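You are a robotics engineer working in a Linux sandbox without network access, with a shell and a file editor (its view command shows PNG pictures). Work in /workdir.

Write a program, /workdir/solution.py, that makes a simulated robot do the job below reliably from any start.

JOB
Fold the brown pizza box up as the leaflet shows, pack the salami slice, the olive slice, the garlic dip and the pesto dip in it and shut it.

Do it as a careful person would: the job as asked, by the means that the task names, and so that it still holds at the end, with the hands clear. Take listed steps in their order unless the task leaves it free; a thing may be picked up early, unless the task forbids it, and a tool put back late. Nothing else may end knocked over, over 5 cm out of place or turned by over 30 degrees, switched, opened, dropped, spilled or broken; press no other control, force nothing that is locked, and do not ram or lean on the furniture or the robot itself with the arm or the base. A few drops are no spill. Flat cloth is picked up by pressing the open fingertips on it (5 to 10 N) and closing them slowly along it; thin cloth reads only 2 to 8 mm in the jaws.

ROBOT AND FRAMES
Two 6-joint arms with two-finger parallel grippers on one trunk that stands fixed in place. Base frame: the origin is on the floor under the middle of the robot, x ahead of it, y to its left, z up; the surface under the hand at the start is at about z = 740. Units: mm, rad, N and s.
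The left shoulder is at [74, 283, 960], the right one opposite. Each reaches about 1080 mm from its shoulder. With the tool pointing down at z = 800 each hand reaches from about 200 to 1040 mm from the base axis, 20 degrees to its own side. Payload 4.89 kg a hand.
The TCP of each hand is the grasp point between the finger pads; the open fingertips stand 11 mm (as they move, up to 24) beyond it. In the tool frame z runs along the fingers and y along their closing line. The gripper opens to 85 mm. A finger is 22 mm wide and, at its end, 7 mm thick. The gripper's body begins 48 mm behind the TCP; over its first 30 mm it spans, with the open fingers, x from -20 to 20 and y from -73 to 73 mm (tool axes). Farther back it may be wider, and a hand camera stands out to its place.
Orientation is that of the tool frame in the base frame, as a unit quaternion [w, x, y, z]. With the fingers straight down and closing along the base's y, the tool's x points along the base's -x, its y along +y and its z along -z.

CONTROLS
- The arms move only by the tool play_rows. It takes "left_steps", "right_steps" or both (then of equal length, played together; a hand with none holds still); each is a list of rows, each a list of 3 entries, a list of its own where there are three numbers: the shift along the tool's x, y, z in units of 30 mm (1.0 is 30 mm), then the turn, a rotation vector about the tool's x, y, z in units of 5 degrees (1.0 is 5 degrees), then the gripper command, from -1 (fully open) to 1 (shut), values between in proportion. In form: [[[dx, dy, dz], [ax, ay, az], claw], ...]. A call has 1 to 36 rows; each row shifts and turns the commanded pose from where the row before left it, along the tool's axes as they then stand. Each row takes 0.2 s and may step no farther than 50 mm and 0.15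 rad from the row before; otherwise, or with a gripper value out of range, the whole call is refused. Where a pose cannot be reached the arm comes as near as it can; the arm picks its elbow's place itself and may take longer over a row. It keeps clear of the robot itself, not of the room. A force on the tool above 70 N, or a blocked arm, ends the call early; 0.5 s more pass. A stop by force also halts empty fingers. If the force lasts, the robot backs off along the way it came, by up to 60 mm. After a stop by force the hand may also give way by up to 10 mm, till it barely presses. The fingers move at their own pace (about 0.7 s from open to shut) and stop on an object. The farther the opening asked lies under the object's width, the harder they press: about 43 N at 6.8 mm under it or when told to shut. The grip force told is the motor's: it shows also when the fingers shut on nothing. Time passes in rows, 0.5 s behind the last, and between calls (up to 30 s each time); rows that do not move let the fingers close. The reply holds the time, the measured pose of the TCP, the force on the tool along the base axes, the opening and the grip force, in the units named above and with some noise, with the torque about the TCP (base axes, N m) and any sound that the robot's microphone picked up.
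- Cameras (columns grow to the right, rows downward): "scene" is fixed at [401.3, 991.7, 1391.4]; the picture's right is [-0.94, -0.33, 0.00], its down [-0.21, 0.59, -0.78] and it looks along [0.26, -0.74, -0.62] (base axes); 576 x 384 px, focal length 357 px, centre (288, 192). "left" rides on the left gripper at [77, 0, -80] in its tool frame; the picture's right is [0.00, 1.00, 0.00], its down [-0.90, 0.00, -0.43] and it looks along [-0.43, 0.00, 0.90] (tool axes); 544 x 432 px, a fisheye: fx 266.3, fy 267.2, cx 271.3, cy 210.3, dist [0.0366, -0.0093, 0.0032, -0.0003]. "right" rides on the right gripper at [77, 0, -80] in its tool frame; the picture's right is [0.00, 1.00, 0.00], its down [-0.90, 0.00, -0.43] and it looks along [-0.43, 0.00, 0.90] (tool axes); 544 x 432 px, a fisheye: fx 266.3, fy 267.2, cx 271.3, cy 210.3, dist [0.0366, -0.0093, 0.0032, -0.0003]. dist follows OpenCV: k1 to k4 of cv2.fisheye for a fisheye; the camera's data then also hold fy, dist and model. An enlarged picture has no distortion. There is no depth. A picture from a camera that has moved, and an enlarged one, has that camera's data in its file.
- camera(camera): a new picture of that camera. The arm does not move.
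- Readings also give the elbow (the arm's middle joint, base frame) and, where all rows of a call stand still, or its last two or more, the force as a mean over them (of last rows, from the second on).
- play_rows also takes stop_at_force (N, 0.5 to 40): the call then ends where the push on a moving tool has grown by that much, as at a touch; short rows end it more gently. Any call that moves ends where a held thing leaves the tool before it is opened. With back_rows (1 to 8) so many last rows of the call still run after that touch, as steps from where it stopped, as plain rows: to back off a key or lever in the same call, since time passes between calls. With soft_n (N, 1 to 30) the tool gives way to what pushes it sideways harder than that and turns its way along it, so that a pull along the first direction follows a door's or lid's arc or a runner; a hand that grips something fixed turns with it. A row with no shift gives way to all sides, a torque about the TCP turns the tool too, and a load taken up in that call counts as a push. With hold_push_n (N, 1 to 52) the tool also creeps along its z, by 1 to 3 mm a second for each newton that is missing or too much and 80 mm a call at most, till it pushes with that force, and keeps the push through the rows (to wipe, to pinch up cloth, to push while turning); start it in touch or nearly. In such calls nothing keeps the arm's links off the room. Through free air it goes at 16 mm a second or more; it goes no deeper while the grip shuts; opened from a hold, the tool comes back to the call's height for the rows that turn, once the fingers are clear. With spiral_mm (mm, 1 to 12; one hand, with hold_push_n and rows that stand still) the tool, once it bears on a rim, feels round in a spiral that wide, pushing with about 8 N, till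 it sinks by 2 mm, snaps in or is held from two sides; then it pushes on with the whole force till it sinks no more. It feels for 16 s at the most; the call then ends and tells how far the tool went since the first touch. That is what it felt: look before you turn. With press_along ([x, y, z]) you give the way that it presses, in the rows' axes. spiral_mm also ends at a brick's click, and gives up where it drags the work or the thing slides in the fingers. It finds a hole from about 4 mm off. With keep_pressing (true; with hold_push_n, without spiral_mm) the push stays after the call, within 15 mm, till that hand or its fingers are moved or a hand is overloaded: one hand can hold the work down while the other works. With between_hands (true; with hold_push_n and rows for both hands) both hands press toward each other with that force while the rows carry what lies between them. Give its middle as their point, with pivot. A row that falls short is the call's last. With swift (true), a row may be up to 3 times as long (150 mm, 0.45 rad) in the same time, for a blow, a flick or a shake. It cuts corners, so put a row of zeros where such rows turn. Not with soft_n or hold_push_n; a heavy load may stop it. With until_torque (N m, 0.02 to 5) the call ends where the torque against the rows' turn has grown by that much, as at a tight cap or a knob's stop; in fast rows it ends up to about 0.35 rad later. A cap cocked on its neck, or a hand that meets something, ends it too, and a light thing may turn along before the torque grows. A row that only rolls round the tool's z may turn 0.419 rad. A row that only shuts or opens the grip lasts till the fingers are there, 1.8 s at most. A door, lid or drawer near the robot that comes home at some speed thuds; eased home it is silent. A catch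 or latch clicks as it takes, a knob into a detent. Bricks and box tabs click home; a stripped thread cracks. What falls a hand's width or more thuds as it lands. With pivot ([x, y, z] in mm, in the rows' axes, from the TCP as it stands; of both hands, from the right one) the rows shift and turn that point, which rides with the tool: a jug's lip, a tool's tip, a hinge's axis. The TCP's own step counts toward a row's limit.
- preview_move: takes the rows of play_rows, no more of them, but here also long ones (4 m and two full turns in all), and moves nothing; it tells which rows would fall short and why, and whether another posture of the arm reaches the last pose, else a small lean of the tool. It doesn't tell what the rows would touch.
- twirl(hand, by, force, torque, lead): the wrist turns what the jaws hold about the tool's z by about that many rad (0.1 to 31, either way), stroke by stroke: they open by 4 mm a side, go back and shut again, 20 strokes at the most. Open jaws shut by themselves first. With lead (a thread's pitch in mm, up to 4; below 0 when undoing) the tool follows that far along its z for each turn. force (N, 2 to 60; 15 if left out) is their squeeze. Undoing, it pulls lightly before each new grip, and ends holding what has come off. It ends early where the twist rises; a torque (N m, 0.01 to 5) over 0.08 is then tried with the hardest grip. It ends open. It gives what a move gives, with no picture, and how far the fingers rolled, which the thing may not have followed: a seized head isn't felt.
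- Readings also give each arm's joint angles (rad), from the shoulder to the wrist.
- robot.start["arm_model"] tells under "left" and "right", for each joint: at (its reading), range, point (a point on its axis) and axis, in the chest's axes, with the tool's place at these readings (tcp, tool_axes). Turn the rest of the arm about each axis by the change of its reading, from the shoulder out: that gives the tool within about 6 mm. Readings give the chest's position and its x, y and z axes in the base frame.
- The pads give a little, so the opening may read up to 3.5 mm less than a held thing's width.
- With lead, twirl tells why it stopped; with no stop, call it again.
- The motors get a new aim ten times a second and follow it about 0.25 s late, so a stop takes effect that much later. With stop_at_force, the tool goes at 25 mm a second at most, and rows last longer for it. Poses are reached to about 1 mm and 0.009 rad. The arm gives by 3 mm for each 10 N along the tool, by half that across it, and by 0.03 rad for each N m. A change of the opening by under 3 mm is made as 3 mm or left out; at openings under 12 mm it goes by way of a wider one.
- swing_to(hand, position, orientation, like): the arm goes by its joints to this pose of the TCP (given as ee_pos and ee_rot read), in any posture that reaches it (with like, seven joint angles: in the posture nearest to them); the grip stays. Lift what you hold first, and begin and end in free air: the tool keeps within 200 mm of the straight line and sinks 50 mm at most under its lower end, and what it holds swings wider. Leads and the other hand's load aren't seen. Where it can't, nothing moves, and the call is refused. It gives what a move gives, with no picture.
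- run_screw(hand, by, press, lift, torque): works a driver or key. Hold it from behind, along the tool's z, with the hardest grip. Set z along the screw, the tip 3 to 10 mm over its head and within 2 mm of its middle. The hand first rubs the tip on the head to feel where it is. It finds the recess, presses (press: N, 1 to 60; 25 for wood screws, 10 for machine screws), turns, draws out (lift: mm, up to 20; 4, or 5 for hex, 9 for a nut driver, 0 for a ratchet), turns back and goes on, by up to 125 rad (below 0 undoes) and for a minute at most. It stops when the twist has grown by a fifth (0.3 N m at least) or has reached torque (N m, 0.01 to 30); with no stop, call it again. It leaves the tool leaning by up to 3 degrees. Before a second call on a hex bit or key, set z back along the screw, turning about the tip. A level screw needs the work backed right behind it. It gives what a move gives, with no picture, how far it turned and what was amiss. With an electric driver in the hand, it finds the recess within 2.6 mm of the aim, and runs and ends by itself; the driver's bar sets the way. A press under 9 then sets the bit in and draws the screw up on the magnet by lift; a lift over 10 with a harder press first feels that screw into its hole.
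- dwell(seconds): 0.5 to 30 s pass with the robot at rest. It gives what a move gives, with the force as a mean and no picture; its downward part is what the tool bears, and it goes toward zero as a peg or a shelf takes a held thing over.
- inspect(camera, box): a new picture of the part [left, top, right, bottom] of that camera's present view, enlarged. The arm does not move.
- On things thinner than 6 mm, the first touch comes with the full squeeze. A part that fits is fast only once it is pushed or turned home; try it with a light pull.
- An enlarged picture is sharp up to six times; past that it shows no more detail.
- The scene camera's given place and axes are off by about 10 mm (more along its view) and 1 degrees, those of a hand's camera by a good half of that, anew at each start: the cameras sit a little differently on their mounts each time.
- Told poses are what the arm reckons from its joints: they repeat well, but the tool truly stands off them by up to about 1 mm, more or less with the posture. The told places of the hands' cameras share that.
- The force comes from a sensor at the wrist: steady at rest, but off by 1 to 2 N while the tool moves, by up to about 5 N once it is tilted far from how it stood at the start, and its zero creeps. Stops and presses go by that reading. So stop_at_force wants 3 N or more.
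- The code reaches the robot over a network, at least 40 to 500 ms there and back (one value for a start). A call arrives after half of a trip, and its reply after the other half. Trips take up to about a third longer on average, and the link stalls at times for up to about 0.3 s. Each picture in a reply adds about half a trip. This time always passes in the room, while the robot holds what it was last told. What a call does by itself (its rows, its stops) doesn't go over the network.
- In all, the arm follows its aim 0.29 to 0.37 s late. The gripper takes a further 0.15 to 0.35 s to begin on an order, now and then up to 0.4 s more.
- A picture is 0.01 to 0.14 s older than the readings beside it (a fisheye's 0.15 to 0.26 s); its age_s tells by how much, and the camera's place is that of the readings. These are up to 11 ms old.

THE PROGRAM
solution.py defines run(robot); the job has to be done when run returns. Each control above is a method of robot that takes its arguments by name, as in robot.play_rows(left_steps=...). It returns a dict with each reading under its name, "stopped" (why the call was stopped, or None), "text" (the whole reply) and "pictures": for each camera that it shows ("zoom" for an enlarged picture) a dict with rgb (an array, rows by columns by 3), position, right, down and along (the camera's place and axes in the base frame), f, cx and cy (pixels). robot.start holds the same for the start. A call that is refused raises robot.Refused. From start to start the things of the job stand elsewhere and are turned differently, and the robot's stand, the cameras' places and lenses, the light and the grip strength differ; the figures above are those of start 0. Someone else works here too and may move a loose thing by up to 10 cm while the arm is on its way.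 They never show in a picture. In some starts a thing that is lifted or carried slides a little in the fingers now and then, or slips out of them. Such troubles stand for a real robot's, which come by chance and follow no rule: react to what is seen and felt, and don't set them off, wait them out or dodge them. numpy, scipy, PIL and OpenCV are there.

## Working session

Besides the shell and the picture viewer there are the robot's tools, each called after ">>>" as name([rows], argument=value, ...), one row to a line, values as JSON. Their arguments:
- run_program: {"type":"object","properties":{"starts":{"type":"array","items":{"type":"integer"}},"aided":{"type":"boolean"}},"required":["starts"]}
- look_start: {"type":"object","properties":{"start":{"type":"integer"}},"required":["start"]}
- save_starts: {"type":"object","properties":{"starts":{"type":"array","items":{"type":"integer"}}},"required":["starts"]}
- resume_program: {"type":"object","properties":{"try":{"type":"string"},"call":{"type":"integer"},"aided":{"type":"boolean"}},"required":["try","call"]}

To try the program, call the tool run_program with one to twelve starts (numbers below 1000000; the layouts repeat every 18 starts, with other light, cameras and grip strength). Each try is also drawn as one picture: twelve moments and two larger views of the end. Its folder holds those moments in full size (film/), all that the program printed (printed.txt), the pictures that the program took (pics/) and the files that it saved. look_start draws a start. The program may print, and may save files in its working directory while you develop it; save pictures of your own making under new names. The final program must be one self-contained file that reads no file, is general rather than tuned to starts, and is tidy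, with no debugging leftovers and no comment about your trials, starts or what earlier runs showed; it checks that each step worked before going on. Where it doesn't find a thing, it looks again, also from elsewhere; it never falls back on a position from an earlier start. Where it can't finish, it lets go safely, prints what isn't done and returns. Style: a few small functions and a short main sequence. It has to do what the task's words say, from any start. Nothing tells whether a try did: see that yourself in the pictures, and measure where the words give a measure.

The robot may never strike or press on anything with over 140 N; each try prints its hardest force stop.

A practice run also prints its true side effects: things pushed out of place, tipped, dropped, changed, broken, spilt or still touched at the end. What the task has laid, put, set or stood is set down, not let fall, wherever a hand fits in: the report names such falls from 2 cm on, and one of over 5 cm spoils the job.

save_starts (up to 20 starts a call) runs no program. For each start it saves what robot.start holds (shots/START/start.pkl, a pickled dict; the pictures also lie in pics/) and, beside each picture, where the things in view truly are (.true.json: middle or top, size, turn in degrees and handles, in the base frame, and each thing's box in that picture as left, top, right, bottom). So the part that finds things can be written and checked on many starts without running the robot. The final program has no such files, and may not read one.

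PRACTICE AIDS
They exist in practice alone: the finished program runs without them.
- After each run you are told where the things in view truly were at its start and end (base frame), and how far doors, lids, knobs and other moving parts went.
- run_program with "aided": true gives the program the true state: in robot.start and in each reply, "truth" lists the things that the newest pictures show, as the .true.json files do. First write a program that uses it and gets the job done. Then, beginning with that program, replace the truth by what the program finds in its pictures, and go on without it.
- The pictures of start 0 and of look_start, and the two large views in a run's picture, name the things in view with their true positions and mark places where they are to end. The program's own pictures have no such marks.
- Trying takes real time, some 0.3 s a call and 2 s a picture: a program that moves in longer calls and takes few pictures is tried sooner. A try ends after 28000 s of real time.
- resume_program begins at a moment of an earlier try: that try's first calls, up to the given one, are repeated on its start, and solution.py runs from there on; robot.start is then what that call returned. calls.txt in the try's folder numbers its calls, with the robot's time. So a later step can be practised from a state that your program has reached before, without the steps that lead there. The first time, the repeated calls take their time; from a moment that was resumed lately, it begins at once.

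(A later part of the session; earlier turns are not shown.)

```bash
cd /workdir; cat src/b_see.py src/z_log.py; for s in 19 30; do echo == $s; ls runs/054_start$s; awk '$2=="pack"{p=1} $2=="shut"{p=0} p' runs/054_start$s/log.txt | cut -c1-175 | sed 's/| ([^)]*)//' | head -90; done
```

```text
# ---------------------------------------------------------------- seeing the food

Kind = namedtuple('Kind', 'width top squeeze grip_z tip_z sure')
Food = namedtuple('Food', 'name kind colour spots spot_radius place')
SLICE, DIP = Kind(50, 17.5, 43, 9, 4.5, .42), Kind(44, 26, 39, 24, 12, .52)
CHEESE, WHITE, GREEN = ((.32, .6), (.17, .45)), ((.06, .15), (.17, .3)), ((1, .4), (.65, .4))
SALAMI = (-35.8, -6.7), (-14.8, 8.5), (3, -9.7), (22.7, 8.1)
OLIVES = (-38.3, -8.5), (-28.3, 7.3), (-20.3, -7.3), (-11.8, 8), (-1.3, -8.8), (5.2, 10.8), (13, -7.3), (23.2, 11)
FOODS = (Food('salami slice', SLICE, CHEESE, SALAMI, 9.4, (-24.5, -32)),
         Food('olive slice', SLICE, CHEESE, OLIVES, 4.8, (-24.5, 40)),
         Food('garlic dip', DIP, WHITE, (), 0, (52.5, -32)),
         Food('pesto dip', DIP, GREEN, (), 0, (52.5, 40)))
Sight = namedtuple('Sight', 'score foot yaw')


def edge_field(image, faint):
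    """The direction of edges, whichever side is brighter, as two layers that fade where edges are faint."""
    slopes = cv2.Sobel(image, -1, 1, 0) + 1j * cv2.Sobel(image, -1, 0, 1)
    field = (np.atleast_3d(slopes) ** 2).sum(-1)
    field /= np.abs(field) + faint ** 2
    return np.dstack([field.real, field.imag])


def food_template(food, yaw, step):
    """The edges and the area of the main colour on top of a thing that is turned by yaw."""
    ticks = np.arange(-1, 1.001, 1 / round(food.kind.width * (1.2 if food.spots else .65) / step))
    ticks *= len(ticks) // 2 * step
    x, y = np.moveaxis(np.stack(np.meshgrid(ticks, ticks, indexing='ij'), -1) @ rot('z', yaw)[:2, :2], -1, 0)

    def edges_of(distance):
        return edge_field(distance, 1) * np.exp(-(distance / step) ** 2)[..., None]

    if food.spots:
        spots = food.spot_radius - np.min([np.hypot(x - a, y - b) for a, b in food.spots], 0)
        outside = np.max([spots, np.abs(x + 8.5) - 38, np.abs(y) - 20.5], 0)
        crust = np.abs(x - 42) < 6                      # its sides tell one end of a slice from the other
        edges = edges_of(spots) + 2 * edges_of(np.abs(y) - 24) * crust[..., None]
    else:
        outside = np.hypot(x, y) - 22
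        edges = edges_of(outside)
    inside, rim = outside < 0, (outside > 0) & (outside < 4)
    return np.float32(edges / np.linalg.norm(edges, axis=-1).sum()), np.float32(inside / inside.sum() - rim / rim.sum())


def match_food(pictures, food, foot, radius, yaws, step):
    """The match that all pictures agree on best, for a thing within radius of the point foot and at its level."""
    templates = [food_template(food, yaw, step) for yaw in (yaws if food.spots else [0])]
    margin, scores = len(templates[0][0]) // 2, 0
    for picture in pictures:
        rgb, points = plan_view(picture, foot + vec(0, 0, food.kind.top), (margin + radius // step) * step, step)
        logs = np.log(cv2.GaussianBlur(rgb, (0, 0), .8) + 8)
        off_colour = (logs @ [[-1, 1], [2, 0], [-1, -1]] - food.colour[0]) / food.colour[1]
        layers = np.float32(edge_field(logs, .35)), np.float32(np.exp(-(off_colour ** 2).sum(-1)))
        edges, colour = (np.array([cv2.matchTemplate(layers[k], template[k], cv2.TM_CCORR) for template in templates])
                         for k in (0, 1))
        scores += edges * np.sqrt(np.clip(colour / .3, 0, 1)) / len(pictures)
    k, i, j = np.unravel_index(scores.argmax(), scores.shape)
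    return Sight(scores[k, i, j], vec(*points[i + margin, j + margin, :2], foot[2]), yaws[k])

import pickle, sys, time
SH={'left side':'LS','right side':'RS','left front ear':'LFE','right front ear':'RFE','left back ear':'LBE','right back ear':'RBE','front wall':'FW','wall top':'WT','inner wall':'IW','back wall':'BW','lid':'LID','left lid wing':'LW','right lid wing':'RW','lid flap':'FL'}
NCALL=[0]; SEEN={}; SHOTS=[]; LAST={}
def log(*a):
    with open('log.txt','a') as f: print(NCALL[0],*a,file=f)
def fmt(v): return '('+' '.join(f'{x:.1f}' for x in v)+')'
def caller(skip):
    f=sys._getframe(2)
    while f.f_code.co_name in skip: f=f.f_back
    return f.f_code.co_name
def force(bot,hand): return bot.frame()[1].T @ vec(*bot.last[hand + '_contact_force'])
_play=Bot.play
def play(self,rows,**o):
    NCALL[0]+=1
    try: return _play(self,rows,**o)
    finally:
        h=list(rows)[0]; L=self.last
        e=' '.join(l for l in L['text'].split('\n') if not l.startswith(('time','left_','right_','chest','left joints','right joints')))
        if 'by as much as was asked' in e: e='TOUCH'
        m=self.to_box((*self.reading(h),0))[0]
        log(caller(('path','go','touch','stay','rise','under_edge','picture','picture_')),h[0],fmt(m),'d',fmt(m-self.pose(h)[0]),'F',fmt(force(self,h)),'op',self.opening(h),L[h+'_grasp_force'],'|',fmt(force(self,LEFT if h==RIGHT else RIGHT)),e[:200])
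Bot.play=play
_dwell=Bot.dwell
def dwell(self,s):
    NCALL[0]+=1; _dwell(self,s); log('dwell',fmt(force(self,LEFT)),fmt(force(self,RIGHT)))
Bot.dwell=dwell
def true_place(T):
    M={'':(0,0),'front wall':(0,-96.5),'back wall':(0,96.5),'left side':(-91.5,-0.25),'right side':(91.5,-0.25)}
    if abs(T.get('back wall',{'now':9})['now'])<3: M['lid']=(0,146.5); M['lid flap']=(0,329.5)
    A=np.array([M[k] for k in M if k in T],float); P=np.array([T[k].get('pivot',T[k].get('centre'))[:2] for k in M if k in T],float)
    if len(A)<3: return vec(np.nan,np.nan,np.nan)
    a=(A-A.mean(0))@[1,1j]; p=(P-P.mean(0))@[1,1j]; yaw=np.degrees(np.angle((p*a.conj()).sum()))
    return vec(*(P.mean(0)-rot('z',yaw)[:2,:2]@A.mean(0)),yaw)
def picture_(self,hand,*poses):
    self.go(hand, *poses, *[poses[-1] if poses else self.pose(hand)] * 2)
    NCALL[0]+=1; r=self.robot.camera(camera=hand)
    T={t['name'].replace('brown pizza box','').strip():t for t in r.get('truth',[])}
    SEEN.update(T); LAST.clear(); LAST.update(T); tag=caller(('<listcomp>','search'))
    SHOTS.append(dict(n=NCALL[0],cam=hand,tag=tag,truth=T,place=self.place.copy(),folds=dict(self.folds),mount=self.mount[hand].copy(),edge=self.edge,tcp={h:self.reading(h) for h in HANDS},op={h:self.opening(h) for h in HANDS}))
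    pickle.dump(SHOTS,open('shots.pkl','wb'))
    if tag in('look','calibrate'): log('T',fmt(true_place(T)),' '.join(sorted(f"{SH[n]}={t['now']:.0f}" for n,t in T.items() if n in SH and abs(t['now'])>1.5)))
    return {**r['pictures'][hand],'mount':self.mount[hand]}
Bot.picture=picture_
_locate=locate; _fit=fit_box; SC=[]
def fit_box(*a,**k):
    r=_fit(*a,**k); SC.append(r.score)
    if k.get('calibrate'): log('CAL',r.score,r.good,'err',fmt(r.place-true_place(LAST)),np.round(r.mount,2))
    return r
def locate(picture,place,folds,wanted):
    SC.clear(); r=_locate(picture,place,folds,wanted); SHOTS[-1]['wanted']=wanted
    log('FIT',list(wanted)[-1] if wanted else '-',r.good,r.score,'err',fmt(r.place-true_place(LAST)),'dev',fmt([r.folds[k]-a for k,a in wanted.items()][-3:]),[int(s) for s in SC])
    return r
_free=free_table
def free_table(*a):
    r=_free(*a); log('EDGE',fmt(r)); return r
_match=match_food
def match_food(picture,food,foot,radius,yaws,step):
    r=_match(picture,food,foot,radius,yaws,step); t=LAST.get(food.name)
    log('FOOD',caller(('<genexpr>','search')),food.name,'%.2f'%r.score,fmt(r.foot),*(('err',fmt(r.foot-[*t['centre'][:2],t['foot_top_z'][0]]),'yaw %.0f'%((r.yaw-t['yaw']+180)%360-180 if food.spots else 0),'tilt',t['tilt']) if t else ()))
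    return r
== 19
calls.txt
film
film.png
log.txt
pics
printed.txt
shots.pkl
solution.py
170 pack l (33.8 249.1 330.9) d (-1.2 -0.9 0.9) F (-1.0 2.0 0.8) op 85.1 0.0  
171 find_food r (-157.4 -292.7 240.0) d (0.6 0.2 0.0) F (-0.1 0.4 -0.2) op 83.2 0.1  
172 FOOD find_food salami slice 0.64 (738.0 -165.4 750.0) err (-1.0 -0.4 0.0) yaw 0 tilt 0
173 look_closely r (-133.6 -277.3 145.1) d (-0.4 -0.3 0.2) F (-0.4 0.1 -0.9) op 59.1 0.1  
175 look_closely r (-133.0 -277.3 69.3) d (0.1 -0.3 -0.6) F (-0.2 -0.6 -0.8) op 59.1 0.0  
176 FOOD look_closely salami slice 0.44 (740.0 -157.4 740.0) err (1.0 7.6 -10.0) yaw 0 tilt 0
176 FOOD look_closely salami slice 0.71 (738.0 -165.4 750.0) err (-1.0 -0.4 0.0) yaw 0 tilt 0
177 take r (-133.0 -276.3 67.5) d (0.2 0.7 0.6) F (0.0 -0.4 -1.2) op 59.1 0.1  
178 take r (-133.2 -276.6 35.5) d (-0.2 -0.3 0.0) F (0.0 0.1 -0.8) op 59.1 0.1  
179 take r (-133.1 -277.7 34.4) d (0.0 0.0 0.0) F (0.4 0.6 -1.0) op 43.7 2.0  stopped in row 7 (right hand): the held thing left the tool; the commanded pose i
180 take r (-133.0 -276.8 34.9) d (0.1 0.2 -0.0) F (0.2 0.2 -1.1) op 43.1 1.6  
181 take r (-133.3 -277.0 86.5) d (-0.2 0.0 -0.4) F (-0.7 0.7 -1.7) op 43.1 1.5  
182 put r (-29.2 -31.7 86.0) d (-0.4 0.3 -0.9) F (-1.2 -0.1 -0.3) op 43.1 0.8  
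183 dwell (-1.7 2.2 0.4) (-0.9 -0.2 -0.4)
184 look_closely r (-28.8 -31.9 137.5) d (-0.1 0.1 -0.4) F (-0.7 0.1 -0.2) op 59.9 0.0  
186 look_closely r (-28.7 -31.9 62.8) d (0.1 0.1 -0.1) F (-0.6 -0.3 0.0) op 59.9 0.1  
187 FOOD look_closely salami slice 0.65 (753.0 100.0 743.0) err (-1.0 1.0 0.0) yaw -0 tilt 0
188 pack_one r (-28.8 -31.9 102.6) d (-0.1 -0.1 -0.2) F (-1.1 -0.1 -0.3) op 59.9 0.0  
189 pack_one r (-28.7 -31.9 130.3) d (0.1 -0.0 0.3) F (-0.4 -0.2 0.2) op 59.9 0.1  
190 find_food r (-157.2 -293.0 240.4) d (0.8 -0.1 0.4) F (0.2 0.2 0.3) op 85.1 0.0  
191 FOOD find_food olive slice 0.58 (820.0 -173.4 750.0) err (-1.0 0.6 0.0) yaw 0 tilt 0
192 look_closely r (-60.1 -313.7 144.7) d (-0.8 -0.1 -0.2) F (-0.4 -0.0 -0.6) op 59.9 0.1  
194 look_closely r (-60.0 -313.7 69.7) d (-0.6 -0.0 -0.2) F (0.0 0.1 -0.5) op 59.9 0.1  
195 FOOD look_closely olive slice 0.50 (821.0 -166.4 740.0) err (0.0 7.6 -10.0) yaw 0 tilt 0
195 FOOD look_closely olive slice 0.72 (820.0 -173.4 750.0) err (-1.0 0.6 0.0) yaw 0 tilt 0
196 take r (-58.7 -313.4 67.0) d (0.6 0.3 0.1) F (-0.2 0.2 -0.2) op 59.9 0.0  
197 take r (-59.0 -313.3 34.9) d (-0.3 0.1 -0.1) F (-0.1 0.7 -0.8) op 59.9 0.0  
198 take r (-60.0 -313.7 34.6) d (0.0 0.0 0.0) F (-0.4 0.8 -1.7) op 44.0 1.9  stopped in row 7 (right hand): the held thing left the tool; the commanded pose i
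199 take r (-58.8 -313.3 34.4) d (0.6 0.4 -0.5) F (-0.9 0.4 -1.1) op 43.7 1.2  
200 take r (-59.2 -313.3 86.2) d (0.1 0.3 -0.7) F (-0.1 0.1 -1.9) op 43.7 0.9  
201 put r (-29.5 39.9 86.1) d (-0.7 -0.1 -0.8) F (-0.2 -0.6 -0.7) op 43.7 1.1  
202 put r (-29.1 40.2 55.4) d (-0.3 0.2 -0.5) F (-1.0 -0.1 -0.4) op 43.7 1.2  
203 put r (-29.0 39.9 26.6) d (0.1 -0.3 0.2) F (-1.0 0.1 2.3) op 43.7 1.5  
204 put r (-29.2 40.1 25.6) d (-0.1 -0.1 -0.8) F (-1.0 -0.6 0.0) op 53.5 0.1  
205 put r (-29.1 41.1 65.3) d (0.0 0.9 -1.1) F (-0.5 -0.5 -0.2) op 53.5 0.1  
206 put r (-29.1 40.7 110.9) d (-0.0 -0.4 0.9) F (-0.9 -0.1 -0.2) op 53.5 0.2  
207 look_closely r (-28.7 40.1 138.7) d (0.1 0.1 0.8) F (-0.5 -0.0 -0.5) op 60.8 0.0  
209 look_closely r (-28.5 40.1 62.3) d (0.3 0.1 -0.6) F (-0.3 -0.2 0.2) op 60.8 0.1  
210 FOOD look_closely olive slice 0.61 (725.4 166.2 743.0) err (-1.6 1.2 0.0) yaw -0 tilt 0
211 pack_one r (-28.7 39.9 101.9) d (-0.2 -0.2 -0.4) F (-1.0 -0.5 -0.5) op 60.8 0.1  
212 pack_one r (-28.3 40.0 130.9) d (0.4 0.1 0.9) F (-1.0 -0.1 -0.4) op 60.8 0.1  
213 find_food r (-158.4 -293.3 239.7) d (-0.4 -0.4 -0.3) F (-0.0 0.5 -0.2) op 85.1 0.1  
214 FOOD find_food garlic dip 0.97 (906.0 -147.4 750.0) err (-1.0 0.6 0.0) yaw 0 tilt 0
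215 look_closely r (29.4 -315.5 153.3) d (-0.3 0.5 -0.1) F (-1.0 -0.1 -0.4) op 54.3 0.1  
217 look_closely r (30.4 -316.6 78.3) d (0.7 -0.6 -0.1) F (-0.1 -0.7 0.5) op 54.3 0.0  
218 FOOD look_closely garlic dip 0.57 (913.0 -145.4 740.0) err (6.0 2.6 -10.0) yaw 0 tilt 0
218 FOOD look_closely garlic dip 0.91 (907.0 -147.4 750.0) err (0.0 0.6 0.0) yaw 0 tilt 0
219 take r (30.0 -316.7 75.6) d (-0.6 -0.3 0.2) F (-0.3 -0.5 0.1) op 54.3 0.1  
220 take r (30.3 -316.9 44.2) d (0.2 -0.2 0.6) F (-0.6 -0.3 0.4) op 54.3 0.1  
221 take r (31.0 -315.9 44.2) d (0.4 0.5 0.8) F (-0.9 -0.2 0.1) op 43.7 14.6  
222 take r (30.9 -315.8 95.9) d (0.3 0.5 0.5) F (-0.5 -0.5 -0.8) op 43.7 14.8  
223 put r (50.4 -32.1 94.9) d (0.4 -0.1 -0.5) F (-0.5 -1.1 -0.9) op 43.7 14.5  
224 put r (50.6 -31.9 64.2) d (0.6 0.1 -0.2) F (-0.4 0.5 -0.1) op 43.7 14.1  
225 put r (51.0 -32.2 37.2) d (0.0 0.0 0.0) F (-0.5 -0.1 0.5) op 43.7 14.7  TOUCH
226 put r (51.0 -32.2 37.2) d (0.0 0.0 0.0) F (-0.6 0.1 0.0) op 48.4 0.1  
227 put r (50.7 -32.1 76.6) d (-0.3 0.1 -0.6) F (-1.4 -0.3 -0.4) op 48.4 0.2  
228 put r (50.5 -32.3 110.8) d (-0.2 -0.2 0.8) F (-1.3 -0.4 -1.0) op 48.4 0.2  
229 look_closely r (50.5 -32.5 146.3) d (0.4 0.2 -0.1) F (-0.8 -0.3 -1.2) op 54.3 0.0  
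231 look_closely r (49.9 -32.3 71.2) d (-0.2 0.3 -0.2) F (-0.8 0.2 -0.1) op 54.3 0.2  
232 FOOD look_closely garlic dip 0.95 (823.9 125.3 743.0) err (-1.1 0.3 0.0) yaw 0 tilt 0
233 pack_one r (50.0 -32.5 111.3) d (0.2 -0.2 0.1) F (-0.5 0.1 -0.7) op 54.3 0.1  
234 pack_one r (50.2 -32.6 130.1) d (0.2 -0.1 0.1) F (-0.5 -0.2 -0.5) op 54.3 0.0  
235 find_food r (-157.7 -293.9 240.4) d (0.3 -1.0 0.4) F (0.2 -0.2 -0.1) op 85.1 0.1  
236 FOOD find_food pesto dip 0.76 (940.0 -221.4 750.0) err (1.0 0.6 0.0) yaw 0 tilt 0
237 look_closely r (35.8 -396.5 153.2) d (0.6 0.5 -0.2) F (-1.1 -0.2 -0.1) op 54.9 0.1  
239 look_closely r (35.2 -396.7 78.2) d (0.0 0.3 -0.2) F (-0.5 -0.2 0.5) op 54.3 0.0  
240 FOOD look_closely pesto dip 0.51 (945.0 -220.4 740.0) err (6.0 1.6 -10.0) yaw 0 tilt 0
240 FOOD look_closely pesto dip 0.78 (939.0 -221.4 750.0) err (0.0 0.6 0.0) yaw 0 tilt 0
241 take r (33.8 -396.5 75.9) d (-0.5 0.1 0.5) F (-1.1 -0.3 0.3) op 54.9 0.1  
242 take r (34.2 -396.4 43.9) d (0.4 0.2 0.0) F (-0.6 -0.2 0.1) op 54.3 0.2  
243 take r (34.2 -397.3 42.8) d (-0.0 -0.7 -0.6) F (-0.8 -0.3 0.2) op 43.7 14.2  
244 take r (34.6 -397.4 95.0) d (0.4 -0.7 -0.4) F (-0.2 -0.5 -0.8) op 43.7 14.6  
245 put r (48.5 39.6 95.4) d (-1.5 -0.4 -0.0) F (-1.1 -0.3 -0.8) op 43.7 14.4  
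246 put r (48.6 39.7 64.9) d (-1.4 -0.3 0.5) F (-0.8 -1.0 -0.5) op 43.7 14.4  
247 put r (48.7 39.7 36.3) d (0.0 0.0 0.0) F (-0.8 -0.8 1.1) op 43.7 14.4  TOUCH
248 put r (48.7 39.7 36.3) d (0.0 0.0 0.0) F (-0.9 -0.3 0.1) op 48.4 0.0  
249 put r (48.6 39.5 75.6) d (-0.2 -0.2 -0.7) F (-0.3 -0.6 -0.5) op 48.4 0.0  
250 put r (48.4 40.6 110.3) d (-0.1 1.1 0.3) F (-1.1 -0.7 -0.6) op 48.4 0.1  
251 look_closely r (49.7 38.8 146.6) d (-0.5 -0.4 0.2) F (-1.0 -0.3 -1.2) op 54.3 0.0  
253 look_closely r (50.6 38.7 71.3) d (0.5 -0.5 -0.1) F (-1.1 -0.4 0.2) op 54.3 0.1  
254 FOOD look_closely pesto dip 0.89 (797.3 191.6 743.0) err (-0.7 -0.4 0.0) yaw 0 tilt 0
255 pack_one r (50.5 38.8 111.3) d (-0.1 0.1 0.0) F (-1.3 0.2 -0.3) op 54.3 0.0  
256 pack_one r (50.5 38.8 130.3) d (0.0 0.0 0.3) F (-0.9 -0.4 -0.6) op 54.3 0.1  
257 pack r (9.6 -20.0 170.0) d (-0.4 -0.0 0.0) F (-0.6 0.1 -0.7) op 85.1 0.0  
258 FOOD pack salami slice 0.67 (754.0 100.0 743.0) err (-0.0 1.0 0.0) yaw -0 tilt 0
258 FOOD pack olive slice 0.65 (725.4 165.2 743.0) err (-1.6 0.2 0.0) yaw -0 tilt 0
258 FOOD pack garlic dip 0.97 (823.9 125.3 743.0) err (-1.1 0.3 0.0) yaw 0 tilt 0
258 FOOD pack pesto dip 0.85 (797.3 191.6 743.0) err (-0.7 -0.4 0.0) yaw 0 tilt 0
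259 park r (9.9 -19.8 209.6) d (0.3 0.2 -0.4) F (-1.1 -0.4 -0.6) op 85.1 0.0  
260 park r (9.8 -19.9 209.6) d (-0.1 -0.1 0.0) F (-0.9 -0.7 -0.6) op 85.1 0.1  
== 30
calls.txt
film
film.png
log.txt
pics
printed.txt
shots.pkl
solution.py
178 pack l (33.8 249.5 331.2) d (-1.2 -0.5 1.2) F (0.5 -0.9 0.8) op 84.7 0.0  
179 find_food r (-158.7 -293.0 240.5) d (-0.9 0.1 0.5) F (0.2 0.9 0.2) op 83.2 0.0  
180 FOOD find_food salami slice 0.63 (791.0 -79.0 750.0) err (-0.0 1.0 0.0) yaw -2 tilt 0
181 look_closely r (-62.9 -236.9 145.0) d (0.3 0.3 0.1) F (-0.1 -0.3 -0.4) op 60.0 0.1  
183 look_closely r (-63.2 -238.1 69.7) d (-0.0 -0.9 -0.2) F (0.3 -0.0 0.4) op 60.0 0.1  
184 FOOD look_closely salami slice 0.48 (789.0 -73.0 740.0) err (-2.0 7.0 -10.0) yaw 1 tilt 0
184 FOOD look_closely salami slice 0.71 (790.0 -79.0 750.0) err (-1.0 1.0 0.0) yaw 1 tilt 0
185 take r (-63.5 -236.1 67.1) d (0.4 0.7 0.2) F (0.4 0.3 -0.5) op 60.0 0.1  
186 take r (-63.7 -236.3 34.9) d (-0.2 -0.2 -0.2) F (0.1 0.1 -0.1) op 60.0 0.2  
187 take r (-64.3 -237.8 35.6) d (-0.4 -0.9 0.7) F (0.7 0.1 2.3) op 44.4 3.1  
188 take r (-64.3 -237.4 86.9) d (-0.4 -0.5 -0.0) F (0.5 0.2 -2.1) op 44.4 2.0  
189 put r (-28.3 -32.1 86.4) d (0.4 -0.1 -0.5) F (-1.0 -0.1 -0.3) op 44.4 2.3  
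190 put r (-28.5 -32.2 56.1) d (0.3 -0.2 0.2) F (-0.9 0.2 0.4) op 44.4 2.4  
191 put r (-28.2 -32.1 28.4) d (0.3 0.1 1.3) F (-0.9 0.1 3.1) op 44.4 2.6  
192 put r (-28.5 -32.2 26.7) d (0.0 0.0 -0.4) F (-0.7 0.8 0.7) op 54.5 0.1  
193 put r (-28.9 -32.4 66.2) d (-0.4 -0.2 -0.9) F (-0.9 0.5 0.4) op 54.5 0.3  
194 put r (-28.6 -32.4 110.1) d (0.3 -0.0 0.1) F (-0.5 0.7 -0.4) op 54.5 0.2  
195 look_closely r (-28.9 -31.6 138.6) d (-0.1 0.4 0.7) F (-0.9 -0.1 0.5) op 60.3 0.0  
197 look_closely r (-28.7 -32.5 62.8) d (0.1 -0.5 -0.1) F (-0.8 0.7 1.1) op 60.3 0.0  
198 FOOD look_closely salami slice 0.75 (755.2 122.4 743.0) err (0.2 1.4 0.0) yaw -0 tilt 0
199 pack_one r (-28.7 -32.4 102.3) d (-0.1 0.1 -0.5) F (-0.4 0.4 -0.2) op 60.3 0.0  
200 pack_one r (-28.7 -32.4 130.5) d (0.0 0.0 0.5) F (-0.4 0.9 0.1) op 60.3 0.0  
201 find_food r (-157.6 -293.0 240.2) d (0.2 0.1 0.2) F (-0.2 0.8 0.2) op 85.3 0.0  
202 FOOD find_food olive slice 0.61 (871.0 -63.0 750.0) err (-0.0 1.0 0.0) yaw -2 tilt 0
203 look_closely r (16.9 -250.6 144.9) d (-0.5 -0.1 -0.0) F (-0.1 -0.5 0.2) op 59.2 0.0  
205 look_closely r (17.3 -251.1 69.8) d (-0.0 -0.6 -0.1) F (0.3 -0.1 -0.1) op 59.2 0.1  
206 FOOD look_closely olive slice 0.50 (869.0 -56.0 740.0) err (-2.0 8.0 -10.0) yaw -2 tilt 0
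206 FOOD look_closely olive slice 0.72 (870.0 -63.0 750.0) err (-1.0 1.0 0.0) yaw 1 tilt 0
207 take r (17.2 -249.7 66.9) d (0.6 0.5 -0.0) F (0.5 -0.4 -0.7) op 59.2 0.1  
208 take r (17.0 -249.9 35.0) d (-0.2 -0.2 0.1) F (0.3 0.1 -0.2) op 59.2 0.2  
209 take r (16.1 -250.4 35.3) d (0.0 0.0 0.0) F (0.4 -0.1 -0.5) op 44.4 2.8  stopped in row 7 (right hand): the held thing left the tool; the commanded pose is
210 take r (16.1 -250.4 35.4) d (-0.5 -0.1 0.5) F (0.2 0.2 -0.5) op 44.1 2.0  
211 take r (16.5 -250.3 86.7) d (-0.0 -0.1 -0.2) F (0.7 0.2 -1.5) op 43.5 0.9  
212 put r (-28.4 40.2 87.1) d (0.3 0.2 0.2) F (-0.7 -0.2 -0.2) op 43.5 1.7  
213 put r (-28.9 40.2 55.6) d (-0.1 0.2 -0.3) F (-0.9 0.8 0.7) op 43.5 0.9  
214 put r (-28.6 40.2 27.7) d (0.2 0.0 1.1) F (-0.8 -0.2 2.3) op 43.5 1.0  
215 put r (-28.8 40.0 26.5) d (0.1 -0.1 -0.1) F (-0.6 -0.1 1.1) op 53.6 0.0  
216 put r (-28.7 40.4 66.5) d (0.2 0.2 -0.1) F (-0.6 -0.2 0.4) op 53.6 0.2  
217 put r (-28.8 40.1 110.2) d (-0.1 -0.3 0.2) F (-0.6 0.0 -0.1) op 53.6 0.0  
218 look_closely r (-28.8 40.3 137.9) d (-0.1 0.3 -0.0) F (-0.7 0.6 0.2) op 59.7 0.1  
220 look_closely r (-28.7 39.8 63.0) d (0.1 -0.2 0.1) F (-0.7 -0.2 1.5) op 59.7 0.0  
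221 FOOD look_closely olive slice 0.76 (727.8 190.8 743.0) err (-0.2 1.8 0.0) yaw -0 tilt 0
222 pack_one r (-28.8 39.8 102.9) d (-0.1 0.0 -0.1) F (-0.2 -0.2 0.4) op 59.7 0.1  
223 pack_one r (-29.0 39.6 130.0) d (-0.2 -0.2 0.0) F (-0.7 0.7 0.2) op 59.7 0.1  
224 find_food r (-157.4 -292.9 240.2) d (0.4 0.2 0.2) F (-0.2 0.6 0.0) op 85.3 0.0  
225 FOOD find_food garlic dip 0.27 (945.0 -15.0 750.0) err (-1.0 -2.0 0.0) yaw 0 tilt 0
226 find_food r (9.8 -19.5 169.8) d (-0.2 0.5 -0.2) F (-1.0 -0.7 0.9) op 85.3 0.0  
227 FOOD find_food garlic dip 0.96 (947.0 -11.0 750.0) err (1.0 2.0 0.0) yaw 0 tilt 0
228 look_closely r (104.3 -225.8 152.2) d (-0.1 -0.9 -0.6) F (-1.2 0.2 0.9) op 54.5 0.1  
230 look_closely r (104.5 -224.2 78.5) d (0.1 0.6 0.7) F (-1.2 0.7 1.4) op 54.5 0.0  
231 FOOD look_closely garlic dip 0.65 (951.0 -9.0 740.0) err (5.0 4.0 -10.0) yaw 0 tilt 0
231 FOOD look_closely garlic dip 0.92 (946.0 -12.0 750.0) err (-0.0 1.0 0.0) yaw 0 tilt 0
232 take r (103.1 -225.9 75.0) d (0.0 -0.4 0.2) F (-0.1 0.0 1.1) op 54.5 0.0  
233 take r (103.1 -225.8 42.0) d (0.0 0.1 -1.0) F (-0.7 0.2 1.6) op 54.5 0.1  
234 take r (103.0 -224.7 42.3) d (-0.1 0.7 -0.5) F (-0.7 0.4 1.8) op 42.9 11.3  
235 take r (103.1 -224.8 94.0) d (-0.0 0.6 -0.8) F (-0.9 -0.3 0.3) op 42.9 10.8  
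236 put r (49.5 -31.6 94.5) d (0.2 0.4 -0.3) F (-1.3 -0.1 0.6) op 42.9 10.7  
237 put r (49.2 -31.1 63.5) d (-0.1 0.9 -0.3) F (-0.8 0.4 0.6) op 42.9 11.2  
238 put r (49.3 -31.4 35.3) d (0.2 -0.4 0.8) F (-0.6 0.6 2.6) op 42.9 11.0  
239 put r (49.2 -31.3 34.3) d (0.0 -0.2 -0.2) F (-1.3 0.1 1.4) op 48.1 0.1  
240 put r (49.1 -31.3 74.2) d (-0.1 -0.3 -0.3) F (-0.6 0.6 0.4) op 48.1 0.0  
241 put r (49.2 -31.4 110.1) d (0.1 -0.0 0.1) F (-0.9 0.4 0.7) op 48.1 0.1  
242 look_closely r (50.3 -33.0 146.4) d (0.2 -0.3 -0.0) F (-0.6 0.0 0.4) op 53.9 0.1  
244 look_closely r (50.1 -32.5 71.3) d (0.0 0.2 -0.1) F (-0.9 0.0 1.6) op 53.9 0.1  
245 FOOD look_closely garlic dip 0.92 (826.3 151.7 743.0) err (0.3 1.7 0.0) yaw 0 tilt 0
246 pack_one r (49.7 -32.5 111.3) d (-0.4 -0.0 0.0) F (-0.4 1.0 -0.2) op 53.9 0.1  
247 pack_one r (49.6 -32.6 129.9) d (-0.0 -0.1 -0.1) F (-0.7 0.1 0.0) op 53.9 0.0  
248 find_food r (-157.4 -293.5 240.4) d (0.4 -0.4 0.4) F (-0.5 0.3 0.4) op 85.3 0.1  
249 FOOD find_food pesto dip 0.77 (999.0 -73.0 750.0) err (-0.0 1.0 0.0) yaw 0 tilt 0
250 look_closely r (130.9 -300.5 151.9) d (0.3 0.5 -0.4) F (-1.7 0.3 1.1) op 54.5 0.1  
252 look_closely r (130.3 -300.7 77.3) d (-0.3 0.3 0.0) F (-1.2 -0.3 1.1) op 54.5 0.0  
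253 FOOD look_closely pesto dip 0.52 (1005.0 -70.0 740.0) err (6.0 4.0 -10.0) yaw 0 tilt 0
253 FOOD look_closely pesto dip 0.83 (999.0 -72.0 750.0) err (-0.0 2.0 0.0) yaw 0 tilt 0
254 take r (131.0 -299.5 74.6) d (0.1 0.5 0.3) F (-0.9 0.0 0.9) op 54.5 0.1  
255 take r (130.9 -299.7 42.4) d (-0.2 -0.2 -0.2) F (-1.4 0.1 1.5) op 54.5 0.0  
256 take r (131.3 -300.6 42.3) d (0.3 -0.5 0.0) F (-1.4 0.6 1.2) op 43.2 11.2  
257 take r (130.5 -300.8 94.0) d (-0.5 -0.7 -0.3) F (-1.7 0.1 0.0) op 43.2 11.6  
258 put r (47.9 39.7 94.0) d (-0.9 -0.3 -0.3) F (-1.5 -0.3 0.9) op 43.2 11.4  
259 put r (47.8 39.4 63.3) d (-1.0 -0.6 0.0) F (-0.7 0.5 1.1) op 43.2 11.3  
260 put r (47.9 39.4 35.3) d (0.1 0.1 1.0) F (-0.9 0.4 3.0) op 43.2 11.1  
261 put r (47.9 39.6 34.3) d (0.1 0.2 0.0) F (-1.5 0.0 1.0) op 48.1 0.0  
262 put r (48.1 39.6 73.8) d (0.3 0.2 -0.5) F (-1.0 0.5 0.2) op 48.1 0.1  
263 put r (47.8 39.3 109.4) d (-0.3 -0.3 -0.6) F (-1.8 0.1 0.2) op 48.1 0.0  
264 look_closely r (50.0 39.5 146.9) d (0.5 0.6 1.1) F (-1.0 0.3 -0.3) op 54.5 0.1  
266 look_closely r (49.2 38.3 70.5) d (-0.3 -0.6 -0.3) F (-1.2 -0.1 1.0) op 54.5 0.2  
267 FOOD look_closely pesto dip 0.82 (800.8 218.0 743.0) err (0.8 2.0 0.0) yaw 0 tilt 0
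268 pack_one r (49.6 38.5 111.0) d (0.4 0.2 0.5) F (-0.5 0.4 -0.3) op 54.5 0.0  
269 pack_one r (49.7 38.4 130.1) d (0.1 -0.1 0.1) F (-0.4 -0.0 -0.1) op 54.5 0.0  
270 pack r (9.6 -20.1 169.3) d (-0.4 -0.1 -0.7) F (-0.6 0.3 0.2) op 85.3 0.0  
271 FOOD pack salami slice 0.76 (755.2 122.4 743.0) err (0.2 1.4 0.0) yaw -0 tilt 0
```

```bash
cd /workdir; cat src/b_model.py
```

```text
# ---------------------------------------------------------------- the box

SIDE = {NEAR: 'near', FAR: 'far'}
END = {FRONT: 'front', BACK: 'back'}
Panel = namedtuple('Panel', 'parent hinge out outline')


def panel(parent, hinge, out, corners):
    """A panel of the flat blank: a point of its crease, the way out from that, and its outline on both faces."""
    ring = vec(*corners, corners[0])
    outline = np.vstack([np.linspace(a, b, int(np.linalg.norm(b - a) / 4) + 1, endpoint=False)
                         for a, b in zip(ring, ring[1:])])
    return Panel(parent, vec(*hinge, 1.5), vec(*out, 0), np.stack([np.insert(outline, 2, z, 1) for z in (0, 3)]))


def mirrored(*corners):
    return [*corners, *((-x, y) for x, y in corners[::-1])]


def box_panels():
    panels = {
        'base': panel(None, (0, 0), (0, 1), mirrored((91.5, -96.5), (91.5, 96.5))),
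        'front wall': panel('base', (0, -96.5), (0, -1), mirrored((91, -96.5), (91, -146.5))),
        'wall top': panel('front wall', (0, -146.5), (0, -1), mirrored((88.5, -146.5), (88.5, -153.5))),
        'inner wall': panel('wall top', (0, -153.5), (0, -1), mirrored((88.5, -153.5), (86, -201.5))),
        'back wall': panel('base', (0, 96.5), (0, 1), mirrored((91, 96.5), (91, 146.5))),
        'lid': panel('back wall', (0, 146.5), (0, 1), mirrored((88, 146.5), (88, 329.5))),
        'flap': panel('lid', (0, 329.5), (0, 1), mirrored((82, 329.5), (71, 370)))}
    for side, name in SIDE.items():
        def add(part, parent, hinge, out, *corners):
            panels[f'{name} {part}'] = panel(parent, hinge, out, [(side * x, y) for x, y in corners])

        add('tab', 'inner wall', (0, -201.5), (0, -1), (33.5, -201.5), (66.5, -201.5), (66.5, -204.5), (33.5, -204.5))
        add('side', 'base', (side * 91.5, 0), (side, 0), (91.5, -93.2), (141.2, -93.2), (141.2, 93.2), (91.5, 93.2))
        for end, tip in (FRONT, 154), (BACK, 151):
            corners = (94.3, 93.2), (139.3, 93.2), (139.3, tip - 19.5), (129, tip), (94.3, tip)
            add(f'{END[end]} ear', f'{name} side', (0, end * 93.2), (0, end), *((x, end * y) for x, y in corners))
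        add('wing', 'lid', (side * 87, 0), (side, 0),
            (87, 152.5), (98, 157), (108.5, 165.5), (119.5, 181), (128.8, 198), (128.8, 305.8), (87, 322.3))
    return panels


PANELS = box_panels()
TRAY = {'near side': 90, 'far side': 90, 'near front ear': 90, 'far front ear': 90,
        'front wall': 89.5, 'wall top': 88, 'inner wall': 91.5}             # locked once the tabs are in
SHUT = {'back wall': 87.5, 'lid': 92.3, 'flap': 87}


def panel_frames(place, folds):
    """For each panel the turn and the shift that take a point of the flat blank into the base frame."""
    frames = {None: (rot('z', place[2]), vec(*place[:2], TABLE_Z))}
    for name, part in PANELS.items():
        turn = Rotation.from_rotvec(np.cross(part.out, [0, 0, folds.get(name, 0)]), degrees=True).as_matrix()
        axes, origin = frames[part.parent]
        frames[name] = axes @ turn, origin + axes @ (part.hinge - turn @ part.hinge)
    return frames


def placed(frame, points):
    return points @ frame[0].T + frame[1]


# ---------------------------------------------------------------- seeing the box

Fit = namedtuple('Fit', 'score good place folds mount')


def best_of(*matches):
    return max(matches, key=lambda match: match.score)


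def project(picture, points):
    """The pixels of points in a hand's picture, whose mount is the camera's shift and turn from its told place."""
    told = np.column_stack([picture[axis] for axis in ('right', 'down', 'along')])
    turn = Rotation.from_rotvec(picture['mount'][3:], degrees=True).as_matrix()
    x, y, z = np.moveaxis(((points - picture['position']) @ told - picture['mount'][:3]) @ turn, -1, 0)
    radius = np.hypot(x, y) + 1e-9
    angle = np.arctan2(radius, z)
    scale = angle * np.polyval([*picture['dist'][::-1], 1], np.minimum(angle, 1.6) ** 2) / radius
    return np.stack([picture['cx'] + picture['f'] * x * scale, picture['cy'] + picture['fy'] * y * scale], -1)


def sample(image, pixels):
    pixels = pixels.astype(np.float32)
    return cv2.remap(np.float32(image), pixels[..., 0], pixels[..., 1], cv2.INTER_LINEAR)


def plan_view(picture, middle, half, step, image=None):
    """A picture drawn onto the level square around a point, rows along x; also each pixel's place."""
    ticks = np.arange(-half, half + .01, step)
    points = middle + np.stack(np.meshgrid(ticks, ticks, [0], indexing='ij'), -1)[:, :, 0]
    return sample(picture['rgb'] if image is None else image, project(picture, points)), points


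def box_mask(picture, place, folds, zoom=1):
    """The part of a picture that the box should cover."""
    mask, frames = np.zeros(np.multiply(picture['rgb'].shape[:2], zoom), np.uint8), panel_frames(place, folds)
    for name, part in PANELS.items():
        rings = np.int32(((project(picture, placed(frames[name], part.outline)) + .5) * zoom - .5) * 16)
        for polygon in (*rings, *np.stack([*rings, *np.roll(rings, 1, 1)[::-1]], 1)):
            cv2.fillPoly(mask, [polygon], 1, shift=4)
    return mask


def silhouette(picture, place, folds):
    """The points on the box's outline in a picture: their panels, flat places, pixels and outward normals."""
    frames, found = panel_frames(place, folds), []
    for name, part in PANELS.items():
        pixels = project(picture, placed(frames[name], part.outline))
        along = np.roll(pixels, 1, 1) - np.roll(pixels, -1, 1)
        normals = along[..., ::-1] * [1, -1] / (np.linalg.norm(along, axis=-1, keepdims=True) + 1e-9)
        found += [(np.full(pixels.shape[:2], name), part.outline, pixels, sign * normals) for sign in (1, -1)]
    names, points, pixels, normals = (np.concatenate(column, 1) for column in zip(*found))
    mask = box_mask(picture, place, folds, 3)
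    covered = [sample(mask, (pixels + normals * out) * 3 + 1) > .5 for out in (-2, .8, 3, 6)]
    keep = covered[0] & ~np.any(covered[1:], 0)
    return names[keep], points[keep], pixels[keep], normals[keep]


def card_edges(picture, pixels, normals, reach):
    """How far along each normal the warm colour of the card ends, and whether it does so clearly."""
    steps = np.arange(-reach - 3, reach + 3.1, .5)
    rgb = 8 + sample(cv2.GaussianBlur(np.float32(picture['rgb']), (0, 0), .7),
                     pixels[:, None] + normals[:, None] * steps[:, None])
    warmth, tint, light = rgb[..., 0] - rgb[..., 2], rgb[..., 0] / rgb[..., 2], rgb.sum(-1)
    fall = warmth[:, 3:-7] - warmth[:, 7:-3]
    card_ends = (tint[:, :-10] > 1.15) & (fall > 4 + .007 * light[:, :-10])
    if reach > 3:                                       # a wide search must not take shade or a gripper for the edge
        card_ends &= (tint[:, :-10] > 1.05 * tint[:, 10:]) & (light[:, 10:] > .2 * light[:, :-10])
    peaks = (card_ends[:, 1:-1] & (fall[:, 1:-1] >= np.maximum(fall[:, :-2], fall[:, 2:]))) * fall[:, 1:-1]
    peak = peaks.argmax(1)
    a, b, c = (fall[np.arange(len(fall)), peak + k] for k in range(3))
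    return steps[peak + 6] + .25 * (a - c) / np.minimum(a - 2 * b + c, -1e-6), peaks.any(1)


def outline_pairs(picture, place, folds, reach):
    """Pairs points of the box's outline with edges in the picture; also tells how many it tried."""
    names, points, pixels, normals = silhouette(picture, place, folds)
    if len(names) == 0:
        return (names, points, pixels, normals), 0
    offset, clear = card_edges(picture, pixels, normals, reach)
    return (names[clear], points[clear], (pixels + normals * offset[:, None])[clear], normals[clear]), len(names)


def fit_box(pictures, place, folds, calibrate=False):
    """Fits the box's place, its folds that are not locked and maybe the camera's mount to its outline."""
    loose = [name for name in folds if folds[name] != TRAY.get(name) and 'ear' not in name.split()]
    first = np.r_[place, [folds[name] for name in loose], pictures[0]['mount'] if calibrate else []]
    spread = np.r_[20, 20, 8, [4] * len(loose), [5, 5, 5, .5, .5, .5] if calibrate else []]

    def unpack(values):
        mounted = [{**picture, 'mount': values[-6:]} for picture in pictures] if calibrate else pictures
        return mounted, values[:3], {**folds, **dict(zip(loose, values[3:]))}

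    def misses(values, pairs, scale):
        mounted, *state = unpack(values)
        frames, result = panel_frames(*state), [(values - first) / spread]
        for picture, (names, points, edges, normals) in zip(mounted, pairs):
            world = np.zeros_like(points)
            for name in np.unique(names):
                world[names == name] = placed(frames[name], points[names == name])
            miss = ((project(picture, world) - edges) * normals).sum(1)
            result.append(miss / (1 + (miss / scale) ** 2) ** .45)
        return np.concatenate(result)

    values = first
    for reach in 14, 7, 4, 2, 2:
        mounted, *state = unpack(values)
        pairs, tried = zip(*(outline_pairs(picture, *state, reach) for picture in mounted))
        values = least_squares(misses, values, args=(pairs, reach / 4), x_scale=spread, max_nfev=8).x
    mounted, *state = unpack(values)
    hits = (np.abs(misses(values, pairs, np.inf)[len(values):]) < 1.5).sum()
    return Fit(2 * hits - sum(tried), hits > max(120, .5 * sum(tried)), *state, mounted[0]['mount'])


def seek_box(picture, place, folds):
    """The place at which the box, as it would look at a given place, best covers what has the colour of card."""
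    middle = vec(*place[:2], TABLE_Z)
    rgb, points = plan_view(picture, middle, 850, 5)
    card = np.float32(np.clip(rgb @ vec(2, -1, -1) / (rgb.sum(-1) + 20) - .12, -.13, .13) * (rgb.max(-1) > 35))
    shape, best = plan_view(picture, middle, 450, 5, box_mask(picture, place, folds))[0], (-np.inf,)
    for turn in range(-48, 49, 3):
        inside = cv2.warpAffine(shape, cv2.getRotationMatrix2D((90, 90), turn, 1), shape.shape)
        rim = cv2.dilate(inside, np.ones((11, 11))) - inside
        scores = cv2.matchTemplate(card, inside / (inside.sum() + 1) - rim / (rim.sum() + 1), cv2.TM_CCORR)
        i, j = np.unravel_index(scores.argmax(), scores.shape)
        best = max(best, (scores[i, j], *points[i + 90, j + 90, :2], place[2] + turn))
    return vec(*best[1:])


def locate(picture, place, folds, wanted):
    """The best fit among the box with the wanted folds, with lesser ones, and shoved to another place."""
    def folded(share):
        return {**folds, **{name: angle - (1 - share) * (angle - folds.get(name, 0)) for name, angle in wanted.items()}}

    others = [fit_box([picture], place, folded(share)) for share in (.6, .3, 0) if wanted]
    rival = best_of(*others, fit_box([picture], seek_box(picture, place, folded(1)), folded(1)))
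    fit = best_of(*(fit_box([picture], start, folded(1)) for start in (place, rival.place)))
    return rival if rival.score > fit.score + 20 else fit


def free_table(picture, place):
    """The x of the green table's near edge, and the y up to which things stand beyond the flat blank's front."""
    rgb, points = plan_view(picture, vec(*place[:2], TABLE_Z), 460, 2)
    blank = plan_view(picture, vec(*place[:2], TABLE_Z), 460, 2, box_mask(picture, place, {}))[0] > .5
    red, green, _ = np.moveaxis(cv2.GaussianBlur(rgb, (0, 0), 1.2) + 8, -1, 0)
    bare = (red / green < .83 * np.median((red / green)[blank])) & (green > 30)
    x, y = points[:, 0, 0], points[0, :, 1]
    edge = x[np.argmax(cv2.medianBlur(np.uint8(bare), 5).sum(1) > 40)]
    taken = ~bare & (cv2.dilate(np.uint8(blank), np.ones((9, 9))) == 0)
    taken = cv2.morphologyEx(np.uint8(taken[(x > edge + 12) & (x < edge + 230)]), cv2.MORPH_OPEN, np.ones((5, 5)))
    return edge, y[taken.any(0) & (y < place[1] - 170)].max(initial=y[0])
```

```bash
cd /workdir; for d in runs/04[3-9]_* runs/05*; do [ -f $d/log.txt ] || continue; echo -n "$(basename $d): "; grep -E "^[0-9]* ?(take|put|grab|pick|carry|pack_one|pack) " $d/log.txt | sed -E 's/.* op ([0-9.]+) ([0-9.]+) \|[^)]*\)(.*)/\1 \2 \3/' | awk '$1<49.5 && $1>43.9 && $2<6 && $2>0.35 || /held thing/{printf "%s/%s%s ", $1,$2,(/held thing/?"*":"")}' | cut -c1-200; echo; done | grep -v '^$' | head -60
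```

```text
043_start0: 
043_start12: 
043_start15: 
043_start8: 
044_start15: 
045_start0: 
045_start1: 
045_start10: 182/take* 206/pack_one* 
045_start14: 
045_start15: 
045_start17: 
045_start3: 
045_start8: 215/pack_one* 
046_start0: 
047_start15: 
048_start11: 193/pack_one* 
048_start13: 
048_start16: 
048_start18: 
048_start2: 
048_start28: 214/pack_one* 
048_start35: 
048_start4: 178/take* 
048_start5: 
048_start6: 
048_start7: 
048_start9: 211/pack_one* 
049_start4: 
050_start18: 
051_start18: 
052_start18: 
053_start19: 45.6/2.2 45.1/1.8 45.1/2.0* 45.1/1.8 45.1/2.4 45.6/2.4 45.1/2.0 45.1/1.3 45.1/1.5 45.1/1.9 45.1/2.5 
053_start22: 45.1/2.1 45.1/2.0 44.7/2.3 44.7/2.0 44.7/2.2 45.6/2.0 44.3/0.1* 45.1/2.8 45.1/1.5 45.1/2.0 45.1/1.6 45.1/2.2 
054_start19: 43.7/2.0* 44.0/1.9* 
054_start22: 44.3/2.3 44.3/2.6 44.3/3.1 44.3/1.8 44.3/2.1 44.3/3.2 44.1/2.5 44.1/2.0 44.1/2.0 44.1/2.9 
054_start24: 44.1/3.2 44.1/2.6 44.1/2.7 44.1/3.1 44.1/3.3 44.1/2.5 44.1/2.7 44.1/2.9 44.1/2.1 
054_start26: 44.0/3.5 44.0/2.2 44.0/2.9 44.0/2.6 44.0/2.8 
054_start30: 44.4/3.1 44.4/2.0 44.4/2.3 44.4/2.4 44.4/2.6 44.4/2.8* 44.1/2.0 
054_start33: 44.0/3.4 44.0/2.3 44.0/2.9 44.0/2.3 44.0/2.5 
```

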